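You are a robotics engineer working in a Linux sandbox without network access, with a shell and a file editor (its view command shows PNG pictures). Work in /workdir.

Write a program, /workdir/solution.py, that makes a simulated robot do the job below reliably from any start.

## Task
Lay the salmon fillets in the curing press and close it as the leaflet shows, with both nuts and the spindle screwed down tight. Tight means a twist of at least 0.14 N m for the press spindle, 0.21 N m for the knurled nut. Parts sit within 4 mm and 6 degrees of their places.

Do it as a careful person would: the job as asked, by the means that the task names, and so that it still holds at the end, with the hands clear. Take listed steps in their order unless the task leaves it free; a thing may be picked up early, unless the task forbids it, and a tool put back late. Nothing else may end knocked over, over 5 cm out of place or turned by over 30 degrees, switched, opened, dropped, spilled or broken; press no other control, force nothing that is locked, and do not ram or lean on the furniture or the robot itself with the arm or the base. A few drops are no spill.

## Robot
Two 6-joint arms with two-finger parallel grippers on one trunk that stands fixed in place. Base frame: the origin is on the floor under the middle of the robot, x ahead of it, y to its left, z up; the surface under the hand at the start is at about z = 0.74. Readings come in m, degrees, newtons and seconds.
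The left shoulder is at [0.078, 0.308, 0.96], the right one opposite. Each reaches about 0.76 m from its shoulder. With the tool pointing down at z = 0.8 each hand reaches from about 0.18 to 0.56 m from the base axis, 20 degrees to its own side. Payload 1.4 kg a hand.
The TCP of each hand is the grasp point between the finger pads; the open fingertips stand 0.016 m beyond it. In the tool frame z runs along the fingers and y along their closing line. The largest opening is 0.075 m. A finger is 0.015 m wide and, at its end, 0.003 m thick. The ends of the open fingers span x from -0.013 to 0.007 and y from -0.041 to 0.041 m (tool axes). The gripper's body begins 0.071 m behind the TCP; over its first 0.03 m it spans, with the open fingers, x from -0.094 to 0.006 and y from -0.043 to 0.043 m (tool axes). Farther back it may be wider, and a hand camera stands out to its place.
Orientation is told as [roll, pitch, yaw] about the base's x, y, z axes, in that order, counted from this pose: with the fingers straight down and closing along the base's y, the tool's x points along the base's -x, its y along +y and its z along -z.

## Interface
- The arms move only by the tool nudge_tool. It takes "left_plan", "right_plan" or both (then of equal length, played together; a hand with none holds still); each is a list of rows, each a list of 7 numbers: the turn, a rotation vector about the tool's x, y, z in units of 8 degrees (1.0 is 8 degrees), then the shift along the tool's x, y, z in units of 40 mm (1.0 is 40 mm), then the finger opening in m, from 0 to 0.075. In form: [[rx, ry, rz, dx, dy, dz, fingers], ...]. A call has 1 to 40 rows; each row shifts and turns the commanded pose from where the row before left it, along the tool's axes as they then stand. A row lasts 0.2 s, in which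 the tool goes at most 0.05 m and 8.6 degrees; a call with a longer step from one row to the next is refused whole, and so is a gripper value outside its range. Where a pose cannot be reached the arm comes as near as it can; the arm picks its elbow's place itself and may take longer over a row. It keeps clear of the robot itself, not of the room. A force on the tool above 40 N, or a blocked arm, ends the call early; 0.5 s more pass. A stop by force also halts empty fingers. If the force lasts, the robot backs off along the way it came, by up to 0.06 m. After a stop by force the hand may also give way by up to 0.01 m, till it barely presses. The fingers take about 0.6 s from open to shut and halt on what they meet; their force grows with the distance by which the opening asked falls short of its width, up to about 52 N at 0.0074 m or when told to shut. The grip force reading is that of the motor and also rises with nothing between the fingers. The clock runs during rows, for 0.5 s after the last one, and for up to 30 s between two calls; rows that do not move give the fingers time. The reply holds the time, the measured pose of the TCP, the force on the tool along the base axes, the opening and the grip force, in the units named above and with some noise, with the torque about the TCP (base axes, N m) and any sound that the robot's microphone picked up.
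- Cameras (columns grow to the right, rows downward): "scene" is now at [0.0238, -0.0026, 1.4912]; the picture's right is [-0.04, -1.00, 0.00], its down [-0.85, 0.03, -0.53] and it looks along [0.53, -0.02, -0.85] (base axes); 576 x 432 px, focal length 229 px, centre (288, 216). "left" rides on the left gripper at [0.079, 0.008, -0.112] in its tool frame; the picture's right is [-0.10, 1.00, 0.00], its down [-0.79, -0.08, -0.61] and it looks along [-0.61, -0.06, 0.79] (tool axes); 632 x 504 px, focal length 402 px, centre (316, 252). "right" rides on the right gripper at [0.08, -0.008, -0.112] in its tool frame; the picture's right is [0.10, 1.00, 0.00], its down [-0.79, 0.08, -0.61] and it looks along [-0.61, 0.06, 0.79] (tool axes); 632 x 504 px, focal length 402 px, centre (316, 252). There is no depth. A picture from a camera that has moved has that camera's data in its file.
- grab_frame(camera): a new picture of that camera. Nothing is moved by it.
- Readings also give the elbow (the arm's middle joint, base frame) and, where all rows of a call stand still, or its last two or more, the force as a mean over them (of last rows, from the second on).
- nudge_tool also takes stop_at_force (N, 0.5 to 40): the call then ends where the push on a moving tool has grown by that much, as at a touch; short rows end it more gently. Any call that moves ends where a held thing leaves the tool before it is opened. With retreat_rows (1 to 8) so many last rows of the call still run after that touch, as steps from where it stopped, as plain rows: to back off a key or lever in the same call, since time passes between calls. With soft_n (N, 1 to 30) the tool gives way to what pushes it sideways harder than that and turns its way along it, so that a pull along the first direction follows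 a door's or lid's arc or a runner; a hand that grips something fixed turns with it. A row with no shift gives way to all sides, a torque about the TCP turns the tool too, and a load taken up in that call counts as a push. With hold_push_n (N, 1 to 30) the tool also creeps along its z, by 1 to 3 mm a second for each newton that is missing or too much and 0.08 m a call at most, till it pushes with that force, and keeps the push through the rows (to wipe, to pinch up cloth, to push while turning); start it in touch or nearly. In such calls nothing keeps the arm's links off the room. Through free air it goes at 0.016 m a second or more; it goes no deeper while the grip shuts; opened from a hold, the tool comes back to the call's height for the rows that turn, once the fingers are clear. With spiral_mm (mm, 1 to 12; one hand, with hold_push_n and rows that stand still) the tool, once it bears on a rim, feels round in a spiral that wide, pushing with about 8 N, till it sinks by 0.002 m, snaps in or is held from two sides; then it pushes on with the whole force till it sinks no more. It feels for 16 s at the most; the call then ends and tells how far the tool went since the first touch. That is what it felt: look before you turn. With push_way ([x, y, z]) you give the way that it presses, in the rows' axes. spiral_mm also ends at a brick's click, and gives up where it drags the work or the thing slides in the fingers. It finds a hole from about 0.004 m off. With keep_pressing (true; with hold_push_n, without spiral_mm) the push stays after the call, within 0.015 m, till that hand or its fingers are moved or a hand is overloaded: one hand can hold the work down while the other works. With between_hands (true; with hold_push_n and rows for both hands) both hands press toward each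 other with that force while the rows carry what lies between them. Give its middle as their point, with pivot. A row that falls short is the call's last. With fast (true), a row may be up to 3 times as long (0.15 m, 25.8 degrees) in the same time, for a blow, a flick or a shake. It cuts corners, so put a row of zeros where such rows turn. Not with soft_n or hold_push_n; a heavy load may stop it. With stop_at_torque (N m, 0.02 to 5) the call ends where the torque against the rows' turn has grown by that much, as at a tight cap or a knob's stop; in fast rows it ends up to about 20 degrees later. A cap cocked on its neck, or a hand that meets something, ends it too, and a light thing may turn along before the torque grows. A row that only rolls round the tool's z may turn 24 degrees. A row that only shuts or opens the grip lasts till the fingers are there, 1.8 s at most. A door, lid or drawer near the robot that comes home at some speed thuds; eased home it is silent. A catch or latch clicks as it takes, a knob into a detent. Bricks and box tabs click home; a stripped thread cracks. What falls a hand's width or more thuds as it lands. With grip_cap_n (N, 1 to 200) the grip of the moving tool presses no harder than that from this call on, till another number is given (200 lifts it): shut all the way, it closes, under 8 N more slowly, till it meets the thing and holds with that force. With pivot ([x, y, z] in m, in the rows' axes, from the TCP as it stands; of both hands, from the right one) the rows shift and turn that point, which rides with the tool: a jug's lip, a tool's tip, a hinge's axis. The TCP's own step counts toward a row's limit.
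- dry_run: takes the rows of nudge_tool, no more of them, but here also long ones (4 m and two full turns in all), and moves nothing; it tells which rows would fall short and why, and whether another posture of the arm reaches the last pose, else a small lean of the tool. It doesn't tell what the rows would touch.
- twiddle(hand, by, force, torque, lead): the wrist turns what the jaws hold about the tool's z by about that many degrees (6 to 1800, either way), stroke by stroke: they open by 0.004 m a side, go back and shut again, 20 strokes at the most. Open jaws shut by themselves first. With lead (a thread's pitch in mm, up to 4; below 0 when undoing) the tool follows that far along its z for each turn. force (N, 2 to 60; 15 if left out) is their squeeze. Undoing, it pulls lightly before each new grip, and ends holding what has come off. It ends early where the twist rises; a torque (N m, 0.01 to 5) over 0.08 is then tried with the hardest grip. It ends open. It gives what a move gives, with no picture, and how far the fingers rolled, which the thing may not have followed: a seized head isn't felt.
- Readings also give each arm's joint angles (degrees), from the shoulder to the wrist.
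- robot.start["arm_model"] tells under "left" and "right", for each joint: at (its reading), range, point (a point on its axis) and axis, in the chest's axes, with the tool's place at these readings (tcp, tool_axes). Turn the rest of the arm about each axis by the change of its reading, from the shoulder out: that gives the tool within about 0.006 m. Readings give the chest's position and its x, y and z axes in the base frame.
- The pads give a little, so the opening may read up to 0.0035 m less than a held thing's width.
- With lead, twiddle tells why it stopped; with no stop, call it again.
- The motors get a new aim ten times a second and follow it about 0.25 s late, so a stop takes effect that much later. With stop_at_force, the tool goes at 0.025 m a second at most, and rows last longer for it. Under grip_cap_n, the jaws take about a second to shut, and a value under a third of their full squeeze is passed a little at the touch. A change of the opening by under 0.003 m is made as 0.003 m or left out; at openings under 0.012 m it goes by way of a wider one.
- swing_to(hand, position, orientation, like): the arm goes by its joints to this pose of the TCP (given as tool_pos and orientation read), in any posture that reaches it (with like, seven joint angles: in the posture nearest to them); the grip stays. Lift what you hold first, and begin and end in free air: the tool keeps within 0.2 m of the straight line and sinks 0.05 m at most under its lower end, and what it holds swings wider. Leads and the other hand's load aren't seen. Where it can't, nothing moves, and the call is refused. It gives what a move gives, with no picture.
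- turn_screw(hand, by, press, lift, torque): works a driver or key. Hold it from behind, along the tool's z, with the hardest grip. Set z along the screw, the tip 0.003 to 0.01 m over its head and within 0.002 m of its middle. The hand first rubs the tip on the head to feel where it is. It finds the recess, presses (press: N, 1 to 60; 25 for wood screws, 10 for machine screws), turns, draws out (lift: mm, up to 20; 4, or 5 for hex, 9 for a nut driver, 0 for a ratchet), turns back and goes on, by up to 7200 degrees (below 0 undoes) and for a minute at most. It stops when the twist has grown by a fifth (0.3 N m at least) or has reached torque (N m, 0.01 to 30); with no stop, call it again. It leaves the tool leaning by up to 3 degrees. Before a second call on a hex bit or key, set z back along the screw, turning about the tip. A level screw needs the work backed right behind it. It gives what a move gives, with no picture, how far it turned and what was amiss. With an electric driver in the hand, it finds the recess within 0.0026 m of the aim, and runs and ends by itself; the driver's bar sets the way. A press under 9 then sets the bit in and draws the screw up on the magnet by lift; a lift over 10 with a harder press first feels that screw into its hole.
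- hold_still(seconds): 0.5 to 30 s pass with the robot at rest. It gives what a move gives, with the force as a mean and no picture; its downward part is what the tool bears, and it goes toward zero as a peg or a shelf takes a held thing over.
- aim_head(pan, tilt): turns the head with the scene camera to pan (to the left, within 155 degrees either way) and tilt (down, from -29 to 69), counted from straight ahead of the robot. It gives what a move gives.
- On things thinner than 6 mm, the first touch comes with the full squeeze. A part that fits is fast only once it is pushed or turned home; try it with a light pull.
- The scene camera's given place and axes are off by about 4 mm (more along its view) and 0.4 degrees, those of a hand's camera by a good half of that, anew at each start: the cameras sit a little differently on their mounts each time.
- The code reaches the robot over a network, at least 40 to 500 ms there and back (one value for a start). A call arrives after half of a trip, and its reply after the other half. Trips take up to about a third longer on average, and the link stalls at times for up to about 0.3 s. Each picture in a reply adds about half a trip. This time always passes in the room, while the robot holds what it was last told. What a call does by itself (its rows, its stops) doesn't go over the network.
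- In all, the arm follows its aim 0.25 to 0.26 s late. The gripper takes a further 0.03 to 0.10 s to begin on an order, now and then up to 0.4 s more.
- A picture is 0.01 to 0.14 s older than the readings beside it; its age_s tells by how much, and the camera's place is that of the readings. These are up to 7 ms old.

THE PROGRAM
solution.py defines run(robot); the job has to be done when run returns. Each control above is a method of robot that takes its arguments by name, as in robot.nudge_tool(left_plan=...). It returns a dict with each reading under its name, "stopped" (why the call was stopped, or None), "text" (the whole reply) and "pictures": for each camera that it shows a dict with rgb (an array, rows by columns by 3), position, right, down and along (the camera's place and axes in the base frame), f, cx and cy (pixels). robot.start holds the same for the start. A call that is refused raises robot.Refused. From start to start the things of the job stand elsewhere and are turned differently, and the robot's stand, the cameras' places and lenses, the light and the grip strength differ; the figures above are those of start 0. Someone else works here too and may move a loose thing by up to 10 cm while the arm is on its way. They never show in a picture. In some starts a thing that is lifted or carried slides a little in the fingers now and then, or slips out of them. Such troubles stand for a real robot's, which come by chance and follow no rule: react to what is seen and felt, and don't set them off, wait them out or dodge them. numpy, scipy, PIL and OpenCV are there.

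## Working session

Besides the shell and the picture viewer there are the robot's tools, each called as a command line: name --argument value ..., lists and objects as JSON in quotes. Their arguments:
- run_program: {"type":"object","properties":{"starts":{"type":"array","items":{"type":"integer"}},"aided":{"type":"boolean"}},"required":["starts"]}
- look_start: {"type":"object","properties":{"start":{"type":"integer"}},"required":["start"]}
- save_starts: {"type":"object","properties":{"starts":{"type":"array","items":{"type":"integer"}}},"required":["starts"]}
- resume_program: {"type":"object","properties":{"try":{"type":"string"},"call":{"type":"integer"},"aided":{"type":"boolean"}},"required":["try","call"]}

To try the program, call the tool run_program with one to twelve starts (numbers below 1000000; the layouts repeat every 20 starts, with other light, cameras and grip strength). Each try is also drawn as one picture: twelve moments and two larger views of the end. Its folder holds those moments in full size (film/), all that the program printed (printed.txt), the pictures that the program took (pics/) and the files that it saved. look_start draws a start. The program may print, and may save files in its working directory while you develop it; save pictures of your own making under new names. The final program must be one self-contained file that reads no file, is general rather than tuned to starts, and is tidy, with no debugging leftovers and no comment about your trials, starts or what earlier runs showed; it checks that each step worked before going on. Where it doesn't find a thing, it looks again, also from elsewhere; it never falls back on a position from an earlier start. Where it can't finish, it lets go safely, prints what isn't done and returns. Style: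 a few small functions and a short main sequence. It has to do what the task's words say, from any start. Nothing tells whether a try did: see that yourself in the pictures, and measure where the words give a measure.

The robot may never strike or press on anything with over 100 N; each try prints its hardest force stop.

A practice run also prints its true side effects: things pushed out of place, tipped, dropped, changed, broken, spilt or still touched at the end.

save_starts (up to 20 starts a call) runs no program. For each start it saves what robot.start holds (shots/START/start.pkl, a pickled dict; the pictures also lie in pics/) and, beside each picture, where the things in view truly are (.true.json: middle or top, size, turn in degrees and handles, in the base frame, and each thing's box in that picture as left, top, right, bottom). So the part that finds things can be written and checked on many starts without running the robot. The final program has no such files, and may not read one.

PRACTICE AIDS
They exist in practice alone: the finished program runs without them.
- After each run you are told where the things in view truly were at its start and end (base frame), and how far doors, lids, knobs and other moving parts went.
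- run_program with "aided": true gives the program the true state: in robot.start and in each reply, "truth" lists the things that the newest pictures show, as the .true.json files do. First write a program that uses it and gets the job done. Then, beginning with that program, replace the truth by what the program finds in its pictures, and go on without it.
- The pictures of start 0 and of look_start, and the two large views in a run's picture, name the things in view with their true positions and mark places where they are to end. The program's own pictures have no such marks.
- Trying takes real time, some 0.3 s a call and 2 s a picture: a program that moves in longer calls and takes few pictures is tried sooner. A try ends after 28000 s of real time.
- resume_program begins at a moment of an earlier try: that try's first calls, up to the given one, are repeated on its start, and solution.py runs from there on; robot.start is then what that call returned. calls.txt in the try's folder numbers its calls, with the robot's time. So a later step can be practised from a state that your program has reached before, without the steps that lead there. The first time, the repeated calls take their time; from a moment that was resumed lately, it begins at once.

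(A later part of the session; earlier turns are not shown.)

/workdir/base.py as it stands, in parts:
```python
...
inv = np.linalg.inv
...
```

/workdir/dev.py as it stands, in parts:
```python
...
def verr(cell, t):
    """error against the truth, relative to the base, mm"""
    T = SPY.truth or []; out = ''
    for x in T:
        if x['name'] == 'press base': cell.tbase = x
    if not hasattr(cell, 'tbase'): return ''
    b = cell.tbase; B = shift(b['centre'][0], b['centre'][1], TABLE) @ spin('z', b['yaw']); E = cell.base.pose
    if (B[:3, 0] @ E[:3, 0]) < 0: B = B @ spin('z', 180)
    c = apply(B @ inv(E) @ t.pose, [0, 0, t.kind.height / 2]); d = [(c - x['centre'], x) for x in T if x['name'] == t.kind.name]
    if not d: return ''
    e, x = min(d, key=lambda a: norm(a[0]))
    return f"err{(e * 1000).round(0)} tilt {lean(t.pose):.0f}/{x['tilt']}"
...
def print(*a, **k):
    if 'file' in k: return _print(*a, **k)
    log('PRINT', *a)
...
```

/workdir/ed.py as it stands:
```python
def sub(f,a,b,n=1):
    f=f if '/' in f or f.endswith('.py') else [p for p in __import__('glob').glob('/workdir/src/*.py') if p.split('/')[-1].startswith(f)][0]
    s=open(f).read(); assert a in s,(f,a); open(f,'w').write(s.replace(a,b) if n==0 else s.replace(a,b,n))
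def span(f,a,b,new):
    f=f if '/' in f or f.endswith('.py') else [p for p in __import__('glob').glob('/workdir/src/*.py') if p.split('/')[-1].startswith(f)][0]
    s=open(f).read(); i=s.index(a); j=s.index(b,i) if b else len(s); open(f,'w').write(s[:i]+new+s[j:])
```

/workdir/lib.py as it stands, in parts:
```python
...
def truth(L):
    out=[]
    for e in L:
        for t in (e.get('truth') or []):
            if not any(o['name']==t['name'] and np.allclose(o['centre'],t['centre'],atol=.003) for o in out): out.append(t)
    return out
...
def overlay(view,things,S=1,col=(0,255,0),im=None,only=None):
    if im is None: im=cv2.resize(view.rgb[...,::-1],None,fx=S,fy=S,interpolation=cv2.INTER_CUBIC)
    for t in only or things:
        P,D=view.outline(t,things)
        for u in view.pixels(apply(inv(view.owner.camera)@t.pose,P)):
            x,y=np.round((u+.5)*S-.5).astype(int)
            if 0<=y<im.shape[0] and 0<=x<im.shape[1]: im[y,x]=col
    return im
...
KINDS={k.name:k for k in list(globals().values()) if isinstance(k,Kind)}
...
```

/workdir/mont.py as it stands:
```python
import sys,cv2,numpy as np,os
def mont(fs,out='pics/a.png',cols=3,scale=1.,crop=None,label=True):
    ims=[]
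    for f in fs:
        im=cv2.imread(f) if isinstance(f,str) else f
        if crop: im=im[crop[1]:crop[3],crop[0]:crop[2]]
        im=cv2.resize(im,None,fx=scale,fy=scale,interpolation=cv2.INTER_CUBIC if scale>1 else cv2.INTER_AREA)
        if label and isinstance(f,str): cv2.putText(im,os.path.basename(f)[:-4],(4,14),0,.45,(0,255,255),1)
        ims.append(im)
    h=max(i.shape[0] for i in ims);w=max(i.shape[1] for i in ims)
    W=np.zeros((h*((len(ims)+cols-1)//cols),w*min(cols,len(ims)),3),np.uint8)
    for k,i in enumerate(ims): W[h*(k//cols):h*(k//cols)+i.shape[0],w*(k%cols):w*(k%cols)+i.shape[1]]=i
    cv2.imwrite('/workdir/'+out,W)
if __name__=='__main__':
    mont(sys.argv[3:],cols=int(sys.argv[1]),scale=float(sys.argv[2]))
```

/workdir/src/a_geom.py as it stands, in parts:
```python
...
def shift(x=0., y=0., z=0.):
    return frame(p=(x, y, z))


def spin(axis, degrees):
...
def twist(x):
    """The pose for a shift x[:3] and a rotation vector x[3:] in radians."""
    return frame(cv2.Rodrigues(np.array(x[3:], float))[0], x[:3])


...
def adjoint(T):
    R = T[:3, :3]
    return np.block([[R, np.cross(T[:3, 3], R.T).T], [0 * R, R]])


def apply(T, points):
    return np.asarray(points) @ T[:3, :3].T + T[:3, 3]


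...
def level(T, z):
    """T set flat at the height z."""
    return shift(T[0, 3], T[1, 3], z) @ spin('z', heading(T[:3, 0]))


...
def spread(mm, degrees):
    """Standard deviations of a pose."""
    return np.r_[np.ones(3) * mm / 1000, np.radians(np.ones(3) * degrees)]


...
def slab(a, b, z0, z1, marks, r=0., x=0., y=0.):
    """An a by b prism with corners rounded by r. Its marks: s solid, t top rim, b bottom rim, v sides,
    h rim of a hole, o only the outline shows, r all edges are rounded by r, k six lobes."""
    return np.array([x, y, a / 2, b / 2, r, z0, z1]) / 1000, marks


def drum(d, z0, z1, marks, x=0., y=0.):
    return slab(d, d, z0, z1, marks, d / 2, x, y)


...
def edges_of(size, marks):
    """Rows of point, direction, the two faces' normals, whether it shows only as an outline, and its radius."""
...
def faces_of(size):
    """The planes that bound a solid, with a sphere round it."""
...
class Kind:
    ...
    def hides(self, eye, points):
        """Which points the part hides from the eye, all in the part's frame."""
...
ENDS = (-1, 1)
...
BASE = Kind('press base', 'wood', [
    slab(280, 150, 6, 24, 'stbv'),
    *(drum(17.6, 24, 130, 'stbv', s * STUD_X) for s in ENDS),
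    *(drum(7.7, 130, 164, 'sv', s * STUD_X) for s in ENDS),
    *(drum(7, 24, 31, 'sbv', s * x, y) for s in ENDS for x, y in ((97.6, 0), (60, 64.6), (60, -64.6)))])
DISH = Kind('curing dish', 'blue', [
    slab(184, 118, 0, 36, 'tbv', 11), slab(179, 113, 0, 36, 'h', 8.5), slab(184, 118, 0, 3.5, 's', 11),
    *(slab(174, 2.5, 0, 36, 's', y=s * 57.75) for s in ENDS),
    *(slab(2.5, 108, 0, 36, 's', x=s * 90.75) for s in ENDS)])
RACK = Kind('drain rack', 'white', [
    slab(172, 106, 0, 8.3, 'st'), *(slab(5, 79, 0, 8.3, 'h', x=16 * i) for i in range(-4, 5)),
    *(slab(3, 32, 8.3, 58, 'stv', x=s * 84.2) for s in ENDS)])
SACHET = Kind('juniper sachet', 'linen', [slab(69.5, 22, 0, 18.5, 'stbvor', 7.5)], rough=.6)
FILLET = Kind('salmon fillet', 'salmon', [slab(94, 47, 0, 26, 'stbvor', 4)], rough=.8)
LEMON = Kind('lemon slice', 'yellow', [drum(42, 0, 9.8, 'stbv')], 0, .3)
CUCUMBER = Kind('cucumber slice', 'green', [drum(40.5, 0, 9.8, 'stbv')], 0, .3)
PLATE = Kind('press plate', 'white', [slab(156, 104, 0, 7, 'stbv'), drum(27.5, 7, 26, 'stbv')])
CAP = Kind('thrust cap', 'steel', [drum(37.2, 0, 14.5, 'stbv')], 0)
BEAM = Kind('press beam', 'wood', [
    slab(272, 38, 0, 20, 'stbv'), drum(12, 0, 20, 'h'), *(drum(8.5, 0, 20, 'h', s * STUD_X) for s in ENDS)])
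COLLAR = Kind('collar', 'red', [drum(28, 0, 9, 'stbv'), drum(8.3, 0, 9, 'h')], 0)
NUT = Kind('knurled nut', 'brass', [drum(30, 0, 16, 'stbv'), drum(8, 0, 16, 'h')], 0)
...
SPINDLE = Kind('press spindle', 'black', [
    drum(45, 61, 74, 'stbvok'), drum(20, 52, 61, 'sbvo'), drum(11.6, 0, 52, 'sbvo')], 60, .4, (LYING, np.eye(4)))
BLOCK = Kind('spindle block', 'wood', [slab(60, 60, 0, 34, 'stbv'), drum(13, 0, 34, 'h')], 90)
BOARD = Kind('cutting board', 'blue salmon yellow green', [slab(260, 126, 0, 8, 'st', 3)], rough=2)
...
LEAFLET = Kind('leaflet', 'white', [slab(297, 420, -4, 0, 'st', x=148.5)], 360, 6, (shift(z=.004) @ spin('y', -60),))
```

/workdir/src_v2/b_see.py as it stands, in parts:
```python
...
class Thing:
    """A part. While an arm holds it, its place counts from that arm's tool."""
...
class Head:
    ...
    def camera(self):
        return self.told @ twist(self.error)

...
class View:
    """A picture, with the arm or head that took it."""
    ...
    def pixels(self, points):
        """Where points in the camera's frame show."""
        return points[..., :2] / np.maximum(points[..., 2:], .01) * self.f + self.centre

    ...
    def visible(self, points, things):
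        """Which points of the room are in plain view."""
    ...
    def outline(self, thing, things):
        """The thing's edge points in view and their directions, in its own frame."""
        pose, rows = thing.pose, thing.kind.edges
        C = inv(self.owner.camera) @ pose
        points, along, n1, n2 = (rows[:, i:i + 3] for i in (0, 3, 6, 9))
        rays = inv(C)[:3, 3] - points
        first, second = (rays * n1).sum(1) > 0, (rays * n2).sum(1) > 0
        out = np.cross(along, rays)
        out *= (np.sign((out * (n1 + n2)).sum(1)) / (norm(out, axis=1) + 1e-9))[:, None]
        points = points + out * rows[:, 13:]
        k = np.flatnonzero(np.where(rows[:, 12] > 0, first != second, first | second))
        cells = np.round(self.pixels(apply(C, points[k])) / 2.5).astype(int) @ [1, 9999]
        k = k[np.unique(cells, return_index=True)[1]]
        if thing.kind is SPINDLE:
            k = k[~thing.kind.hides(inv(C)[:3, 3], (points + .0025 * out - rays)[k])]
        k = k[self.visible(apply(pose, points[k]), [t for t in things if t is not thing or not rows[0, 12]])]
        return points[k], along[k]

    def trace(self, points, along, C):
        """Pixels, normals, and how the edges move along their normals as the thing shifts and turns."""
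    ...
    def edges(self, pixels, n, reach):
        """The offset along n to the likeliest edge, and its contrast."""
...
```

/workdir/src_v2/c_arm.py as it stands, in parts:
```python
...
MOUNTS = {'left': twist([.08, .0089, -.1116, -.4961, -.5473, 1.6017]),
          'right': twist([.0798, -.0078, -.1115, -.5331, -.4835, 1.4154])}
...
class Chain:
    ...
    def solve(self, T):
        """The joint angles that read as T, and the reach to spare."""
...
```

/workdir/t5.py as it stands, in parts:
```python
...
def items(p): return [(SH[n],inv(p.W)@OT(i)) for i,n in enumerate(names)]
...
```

View /workdir/pics/a.png

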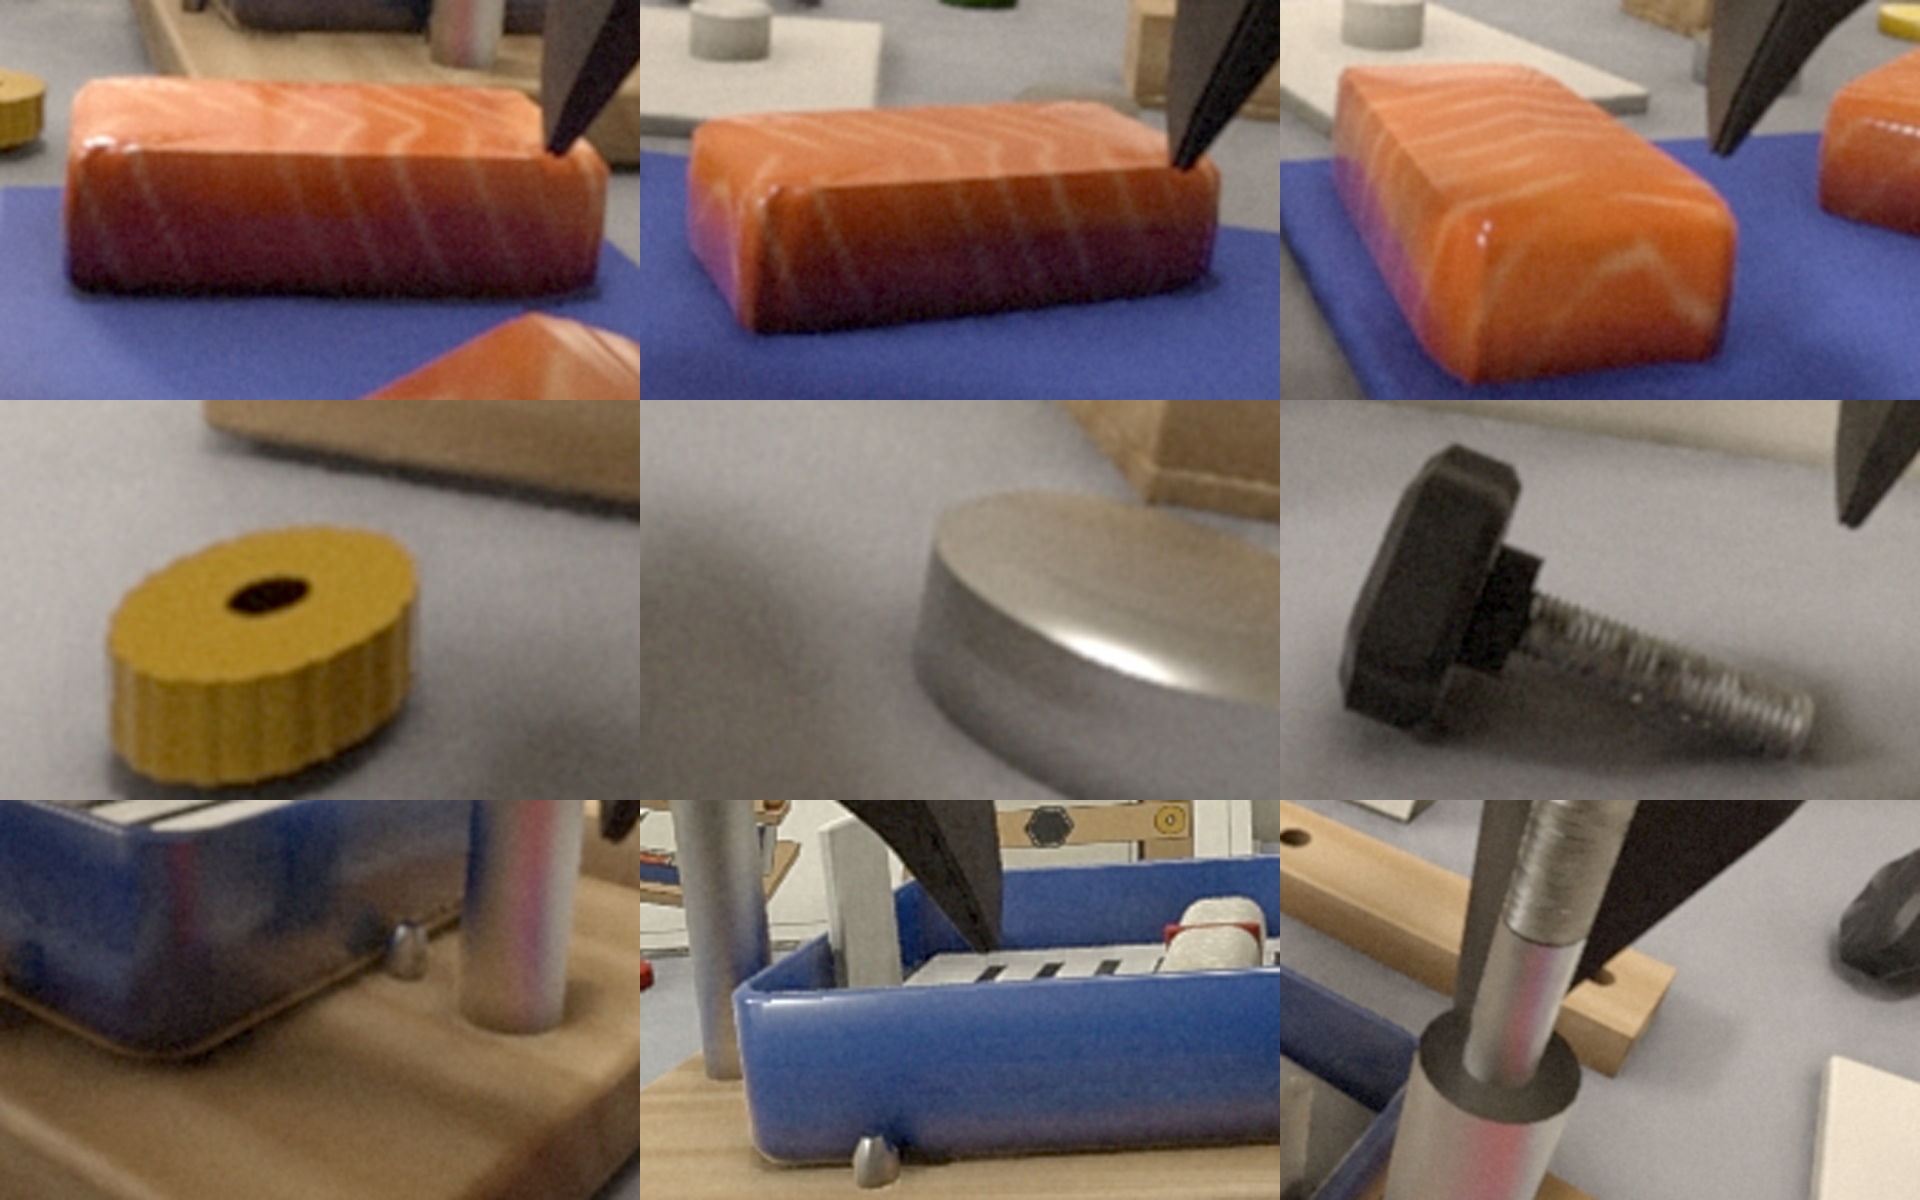

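```bash
cd /workdir && python3 - <<'E'
from ed import *
sub('b_see','''        out = np.cross(along, rays)
        out *=''','''        out = np.where((first == second)[:, None], n1 + n2, np.cross(along, rays))
        out *=''')
E
cat > t21.py <<'E'
from lib import *
V,TH=pickle.load(open('runs/017_start0/views.pkl','rb'))
G=dict(bl=280,bw=150,b0=4,b1=24,br=2,pd=17.6,p1=130,sd=7.7,gd=6.5,g1=28,gx=60,gy=64.6,gX=97.6,sx=118,
 dl=184,dw=118,dr=11,d1=36,il=179,iw=113,ir=8.5,el=183,ew=117,e0=1,
 rl=172,rw=106,r1=8.3,sl=5,sw=79,tx=84.2,tw=32,tt=3,t1=58,
 al=69.5,aw=22,a0=0,a1=18,ar=7.5, fl=94,fw=47,f0=0,f1=25,fr=2,
 ld=42,l0=0,l1=9.8,cd=40.5,c0=0,c1=9.8,pl=156,pw=104,q0=0,q1=7,od=27.5,o1=26,kd=37.2,k0=0,k1=14.5,
 ml=272,mw=38,m0=0,m1=20,mr=1,mh=12,mH=8.5,Cd=28,C0=0,C1=9,Ch=8.3,nd=30,n0=2.5,n1=16,nh=8,
 Sd=45,S0=61,S1=74,hd=20,h0=52,td=11.6,Bl=60,B0=0,B1=34,Br=1,Bh=13,Ol=260,Ow=126,O1=8,Or=2,Oz=0)
known=dict(bl=.15,bw=.15,dl=.2,dw=.2,d1=.2,rl=.2,rw=.2,t1=.2,pl=.2,pw=.2,o1=.2,ml=.2,mw=.2,m1=.2,C1=.2,n1=.15,l1=.3,c1=.3,b1=.3,sx=.3)
def model(g):
    globals().update({'_'+k:v for k,v in g.items()})
    return {BASE:[slab(_bl,_bw,_b0,_b1,'stbvr',_br),*(drum(_pd,_b1,_p1,'stbv',s*_sx) for s in ENDS),*(drum(_sd,_p1,163,'sv',s*_sx) for s in ENDS),*(drum(_gd,_b1,_g1,'sbv',s*x,y) for s in ENDS for x,y in((_gX,0),(_gx,_gy),(_gx,-_gy)))],
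    DISH:[slab(_dl,_dw,2,_d1,'tv',_dr),slab(_il,_iw,0,_d1,'h',_ir),slab(_el,_ew,_e0,3,'b',_dr)],
    RACK:[slab(_rl,_rw,0,_r1,'st'),*(slab(_sl,_sw,0,_r1,'h',x=16*i) for i in range(-4,5)),*(slab(_tt,_tw,_r1,_t1,'stv',x=s*_tx) for s in ENDS)],
    SACHET:[slab(_al,_aw,_a0,_a1,'stbvor',_ar)],FILLET:[slab(_fl,_fw,_f0,_f1,FM,_fr)],LEMON:[drum(_ld,_l0,_l1,'stbv')],CUCUMBER:[drum(_cd,_c0,_c1,'stbv')],
    PLATE:[slab(_pl,_pw,_q0,_q1,'stbv'),drum(_od,_q1,_o1,'stbv')],CAP:[drum(_kd,_k0,_k1,'stbv')],
    BEAM:[slab(_ml,_mw,_m0,_m1,'stbvr',_mr),drum(_mh,0,_m1,'h'),*(drum(_mH,0,_m1,'h',s*_sx) for s in ENDS)],
    COLLAR:[drum(_Cd,_C0,_C1,'stbv'),drum(_Ch,0,_C1,'h')],NUT:[drum(_nd,_n0,_n1,'stbv'),drum(_nh,0,_n1,'h')],
    SPINDLE:[drum(_Sd,_S0,_S1,'stbvok'),drum(_hd,_h0,61,'sbvo'),drum(_td,0,_h0,'sbvo')],BLOCK:[slab(_Bl,_Bl,_B0,_B1,'stbvr',_Br),drum(_Bh,0,_B1,'h')],
    BOARD:[slab(_Ol,_Ow,_Oz,_O1,'stbvr',_Or)]}
FM=sys.argv[1] if len(sys.argv)>1 else 'stbvor'
def rows(p): return np.array([r for piece in p for r in edges_of(*piece)])
things=[Thing(KINDS[n],T) for n,T in TH]
tr=truth(V)
for t in things:
    if t.kind is NUT and t.place[2,3]>.75: t.place=shift(.3575,-.059,.74)
    if t.kind not in (SPINDLE,LEAFLET): t.place=level(t.place,{DISH:.764,RACK:t.place[2,3],SACHET:t.place[2,3],FILLET:.748}.get(t.kind,.74))
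class Own:
    def take_place(s,t): pass
views=[]
for v in V:
    o=Own(); o.camera=v['camera']; w=View(dict(rgb=v['rgb'],f=v['f'],cx=v['centre'][0]+.5,cy=v['centre'][1]+.5,right=[1,0,0],down=[0,1,0],along=[0,0,1],position=[0,0,0]),o); w.free=v['free']; views.append(w)
def outl(view,thing,R,k=None):
    pose=thing.pose; C=inv(view.owner.camera)@pose
    points,along,n1,n2=(R[:,i:i+3] for i in (0,3,6,9)); rays=inv(C)[:3,3]-points
    first,second=(rays*n1).sum(1)>0,(rays*n2).sum(1)>0
    out=np.where((first==second)[:,None],n1+n2,np.cross(along,rays)); out*=(np.sign((out*(n1+n2)).sum(1))/(norm(out,axis=1)+1e-9))[:,None]
    points=points+out*R[:,13:]
    if k is not None: return points[k]
    k=np.flatnonzero(np.where(R[:,12]>0,first!=second,first|second))
    cells=np.round(view.pixels(apply(C,points[k]))/2.5).astype(int)@[1,9999]; k=k[np.unique(cells,return_index=True)[1]]
    if thing.kind is SPINDLE: k=k[~thing.kind.hides(inv(C)[:3,3],(points+.0025*out-rays)[k])]
    k=k[view.visible(apply(pose,points[k]),[t for t in things if t is not thing or (not R[0,12] and t.kind is not FILLET)])]
    return k,points[k],along[k]
keys=list(G); g0=np.array([G[k] for k in keys],float); ng=len(keys); nt=len(things); N=ng+6*nt+6*len(views)
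for it,reach in enumerate((6,5,5,4,4,3,3,3,2,2,2)):
    M=model(G); R={k:rows(p) for k,p in M.items()}; dR={}
    for k,p in M.items():
        if k is not DISH: k.solids=np.array([s for s,m in p if 's' in m]); k.faces=[faces_of(s) for s in k.solids]
    for j,key in enumerate(keys):
        for e in (.003,-.003):
            M2=model({**G,key:G[key]+e}); ok=True
            for k in M:
                if any((a[0]!=b[0]).any() for a,b in zip(M[k],M2[k])):
                    r2=rows(M2[k])
                    if r2.shape==R[k].shape: dR.setdefault(k,{})[j]=(r2,e)
                    else: ok=False
            if ok: break
    H=np.zeros((N,N)); b=np.zeros(N); res={}
    for vi,view in enumerate(views):
        for ti,t in enumerate(things):
            if t.kind not in R or norm(t.pose[:3,3]-view.owner.camera[:3,3])>.5: continue
            k,P,D=outl(view,t,R[t.kind])
            if len(k)<8: continue
            C=inv(view.owner.camera)@t.pose; u,n,J=view.trace(P,D,C); d,c=view.edges(u,n,reach)
            w=np.minimum(c/.06,1)**2/(1+(d/(.4*reach))**2)**2*.3
            cols=[J,-J@adjoint(inv(C))]; idx=[*(ng+6*ti+np.arange(6)),*(ng+6*nt+6*vi+np.arange(6))]
            for j,(r2,e) in dR[t.kind].items(): cols.append((((outl(view,t,r2,k)-P)/e)*J[:,:3]).sum(1)[:,None]); idx.append(j)
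            J=np.hstack(cols); H[np.ix_(idx,idx)]+=J.T@(J*w[:,None]); b[idx]+=J.T@(w*d)
            res.setdefault(t.kind.name,[]).extend((d/norm(J[:,:3],axis=1)*1000)[c>.03])
    free=it>=2
    pr=[1/known.get(k,2)**2 if free else 1e6 for k in keys]
    for t in things: pr+=list(1/spread((9,9,9 if t.kind in (SPINDLE,RACK,SACHET) else .01),(9,9,9) if t.kind is SPINDLE else (.001,.001,9))**2*[1,1,1,1,1,1]*np.where(np.arange(6)==2,1 if t.kind in (SPINDLE,RACK,SACHET) else 1e4,1))
    pr=np.r_[pr,np.tile(1/spread(5,1)**2,len(views))]
    x=np.r_[[G[k] for k in keys]-g0,np.zeros(N-ng)]
    dx=solve(H+np.diag(pr),b-pr*x)
    for j,k in enumerate(keys): G[k]+=dx[j]
    for ti,t in enumerate(things): t.place=t.place@twist(dx[ng+6*ti:][:6])
    for vi,v in enumerate(views): v.owner.camera=v.owner.camera@twist(dx[ng+6*nt+6*vi:][:6])
print({k:round(float(v),1) for k,v in G.items()})
print({k[-6:]:round(float(np.median(np.abs(v))),2) for k,v in res.items()})
b=[x for x in tr if x['name']=='press base'][0]; A=shift(*b['centre'][:2],.74)@spin('z',b['yaw']); E=things[0].pose
if A[:3,0]@E[:3,0]<0: A=A@spin('z',180)
for t in things:
    c=apply(A@inv(E)@t.pose,[0,0,t.kind.height/2]); d=[c-x['centre'] for x in tr if x['name']==t.kind.name]
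    if d: print(t.kind.name[-6:],(min(d,key=norm)*1000).round(1),round(t.pose[2,3]*1000-740,1),end='; ')
for k,p in model(G).items(): k.edges=rows(p)
ims=[cv2.rotate(overlay(views[i],things,2)[:640],cv2.ROTATE_180)[y:y+360,x:x+620] for i,x,y in ((34,400,150),(35,450,150),(39,350,150),(43,350,200),(29,300,150),(17,0,250))]
mont(ims,cols=3)
E
time python3 t21.py; python3 t21.py stbvr | head -2
```

```text
{'bl': 280.1, 'bw': 150.0, 'b0': 3.6, 'b1': 24.0, 'br': 2.4, 'pd': 17.9, 'p1': 128.4, 'sd': 7.6, 'gd': 7.3, 'g1': 28.0, 'gx': 60.1, 'gy': 64.5, 'gX': 97.3, 'sx': 118.0, 'dl': 183.7, 'dw': 117.4, 'dr': 10.5, 'd1': 35.8, 'il': 179.0, 'iw': 112.6, 'ir': 9.0, 'el': 185.0, 'ew': 115.6, 'e0': 0.1, 'rl': 172.3, 'rw': 106.4, 'r1': 8.3, 'sl': 5.0, 'sw': 79.4, 'tx': 84.0, 'tw': 31.9, 'tt': 3.1, 't1': 58.0, 'al': 70.1, 'aw': 22.3, 'a0': -0.3, 'a1': 18.3, 'ar': 7.8, 'fl': 92.9, 'fw': 47.7, 'f0': -0.2, 'f1': 26.6, 'fr': 2.7, 'ld': 41.7, 'l0': 0.3, 'l1': 9.7, 'cd': 40.9, 'c0': 0.4, 'c1': 9.8, 'pl': 156.0, 'pw': 103.8, 'q0': 0.8, 'q1': 7.4, 'od': 27.0, 'o1': 25.9, 'kd': 37.3, 'k0': 0.2, 'k1': 14.1, 'ml': 272.0, 'mw': 38.2, 'm0': 0.6, 'm1': 20.0, 'mr': 0.3, 'mh': 12.5, 'mH': 9.0, 'Cd': 27.7, 'C0': 1.7, 'C1': 8.9, 'Ch': 8.8, 'nd': 29.6, 'n0': 0.9, 'n1': 16.2, 'nh': 8.1, 'Sd': 45.0, 'S0': 60.2, 'S1': 73.9, 'hd': 21.3, 'h0': 50.3, 'td': 10.6, 'Bl': 60.2, 'B0': -0.0, 'B1': 33.8, 'Br': 0.8, 'Bh': 13.3, 'Ol': 259.8, 'Ow': 124.3, 'O1': 6.8, 'Or': -0.7, 'Oz': 2.3}
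{'s base': 0.19, 'g dish': 0.31, ' board': 0.12, ' plate': 0.15, 'n rack': 0.16, 's beam': 0.11, 'ed nut': 0.15, 'sachet': 0.2, 'fillet': 0.23, ' slice': 0.11, 'pindle': 0.24, 'collar': 0.12, ' block': 0.12, 'st cap': 0.15}
s base [ 0. -0.  0.] -0.0; g dish [-0.2 -0.1  0. ] 24.0;  plate [ 0.1 -0.2  0. ] 0.0; n rack [-0.5  0.5  0.2] 28.2; s beam [ 0.4  0.1 -0. ] -0.0;  slice [ 0.1 -1.7 -0.1] 0.0;  slice [ 0.6 -0.7 -0.1] -0.0;  slice [ 0.5  0.3 -0.1] -0.0;  slice [ 0.5 -0.5 -0.1] 0.0; collar [ 2.1 -1.3  0.5] 0.0; collar [-1.3  0.4  0.5] -0.0; pindle [ 0.4  0.  -0.3] 5.8; sachet [0.1 0.6 0.7] 36.4; st cap [ 0.4 -0.3 -0.7] -0.0; fillet [-0.7  0.1  0. ] 8.0; fillet [ 0.6 -0.8  0. ] 8.0; {'bl': 280.1, 'bw': 150.0, 'b0': 3.5, 'b1': 24.0, 'br': 2.5, 'pd': 17.9, 'p1': 128.4, 'sd': 7.6, 'gd': 7.4, 'g1': 28.0, 'gx': 60.0, 'gy': 64.5, 'gX': 97.4, 'sx': 118.0, 'dl': 183.7, 'dw': 117.4, 'dr': 10.6, 'd1': 35.8, 'il': 179.1, 'iw': 112.6, 'ir': 9.0, 'el': 185.2, 'ew': 115.8, 'e0': 0.1, 'rl': 172.3, 'rw': 106.4, 'r1': 8.3, 'sl': 5.0, 'sw': 79.4, 'tx': 84.0, 'tw': 31.9, 'tt': 3.1, 't1': 58.0, 'al': 70.1, 'aw': 22.3, 'a0': -0.3, 'a1': 18.3, 'ar': 7.8, 'fl': 92.7, 'fw': 46.8, 'f0': -0.4, 'f1': 26.7, 'fr': 2.2, 'ld': 41.8, 'l0': 0.3, 'l1': 9.8, 'cd': 40.9, 'c0': 0.4, 'c1': 9.9, 'pl': 156.0, 'pw': 103.8, 'q0': 0.8, 'q1': 7.4, 'od': 27.0, 'o1': 25.9, 'kd': 37.3, 'k0': 0.2, 'k1': 14.1, 'ml': 272.0, 'mw': 38.2, 'm0': 0.6, 'm1': 20.0, 'mr': 0.3, 'mh': 12.5, 'mH': 9.0, 'Cd': 27.7, 'C0': 1.7, 'C1': 8.9, 'Ch': 8.8, 'nd': 29.6, 'n0': 1.0, 'n1': 16.2, 'nh': 8.1, 'Sd': 45.0, 'S0': 60.2, 'S1': 73.9, 'hd': 21.3, 'h0': 50.3, 'td': 10.6, 'Bl': 60.3, 'B0': -0.0, 'B1': 33.9, 'Br': 0.9, 'Bh': 13.3, 'Ol': 259.8, 'Ow': 124.3, 'O1': 6.8, 'Or': -0.6, 'Oz': 2.3}
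{'s base': 0.19, 'g dish': 0.3, ' board': 0.11, ' plate': 0.15, 'n rack': 0.16, 's beam': 0.11, 'ed nut': 0.15, 'sachet': 0.2, 'fillet': 0.25, ' slice': 0.12, 'pindle': 0.25, 'collar': 0.12, ' block': 0.12, 'st cap': 0.15}
real	0m40.603s
user	0m40.052s
sys	0m0.407s
```

View /workdir/pics/a.png

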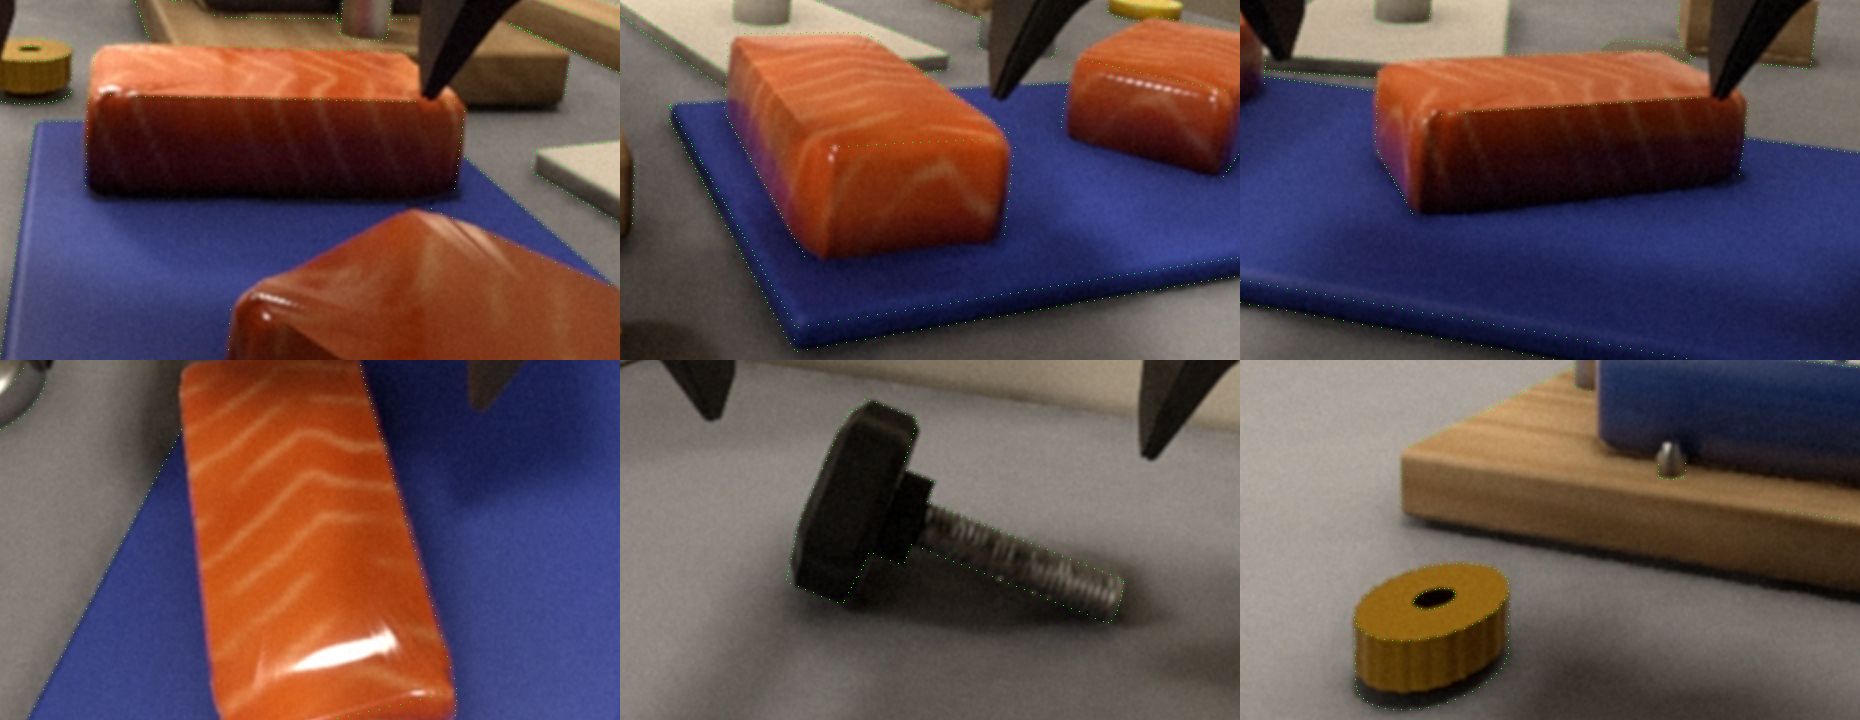

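```bash
cd /workdir && sed -i 's/n0=2.5/n0=4.5/; s/b0=4,b1=24,br=2,pd=17.6,p1=130/b0=3.6,b1=24,br=2.4,pd=17.9,p1=128.4/' t21.py && python3 t21.py | head -1 | grep -o "'nd.*'nh': [0-9.]*"; python3 - <<'E'
from lib import *
ims=[]
for f,side in (('runs/016_start9/pics/058_left','left'),('runs/016_start9/pics/057_right','right')):
    im=cv2.imread(f+'.png'); im=(255*(im/255.)**.6).astype(np.uint8); M=inv(MOUNTS[side])
    im=cv2.resize(im,None,fx=1.5,fy=1.5)
    for y in np.arange(-.08,.081,.01):
        for z in (-.06,-.07,-.08,-.09,-.1):
            p=apply(M,[.006,y,z]); u=(p[:2]/p[2]*402+[316,252])*1.5
            cv2.circle(im,tuple(int(a) for a in u),2,(0,255,255) if abs(round(y*100))!=5 else (0,0,255),-1)
    ims.append(im[300:])
mont(ims,cols=2)
E
```

```text
'nd': 29.6, 'n0': 5.1, 'n1': 16.2, 'nh': 8.1
```

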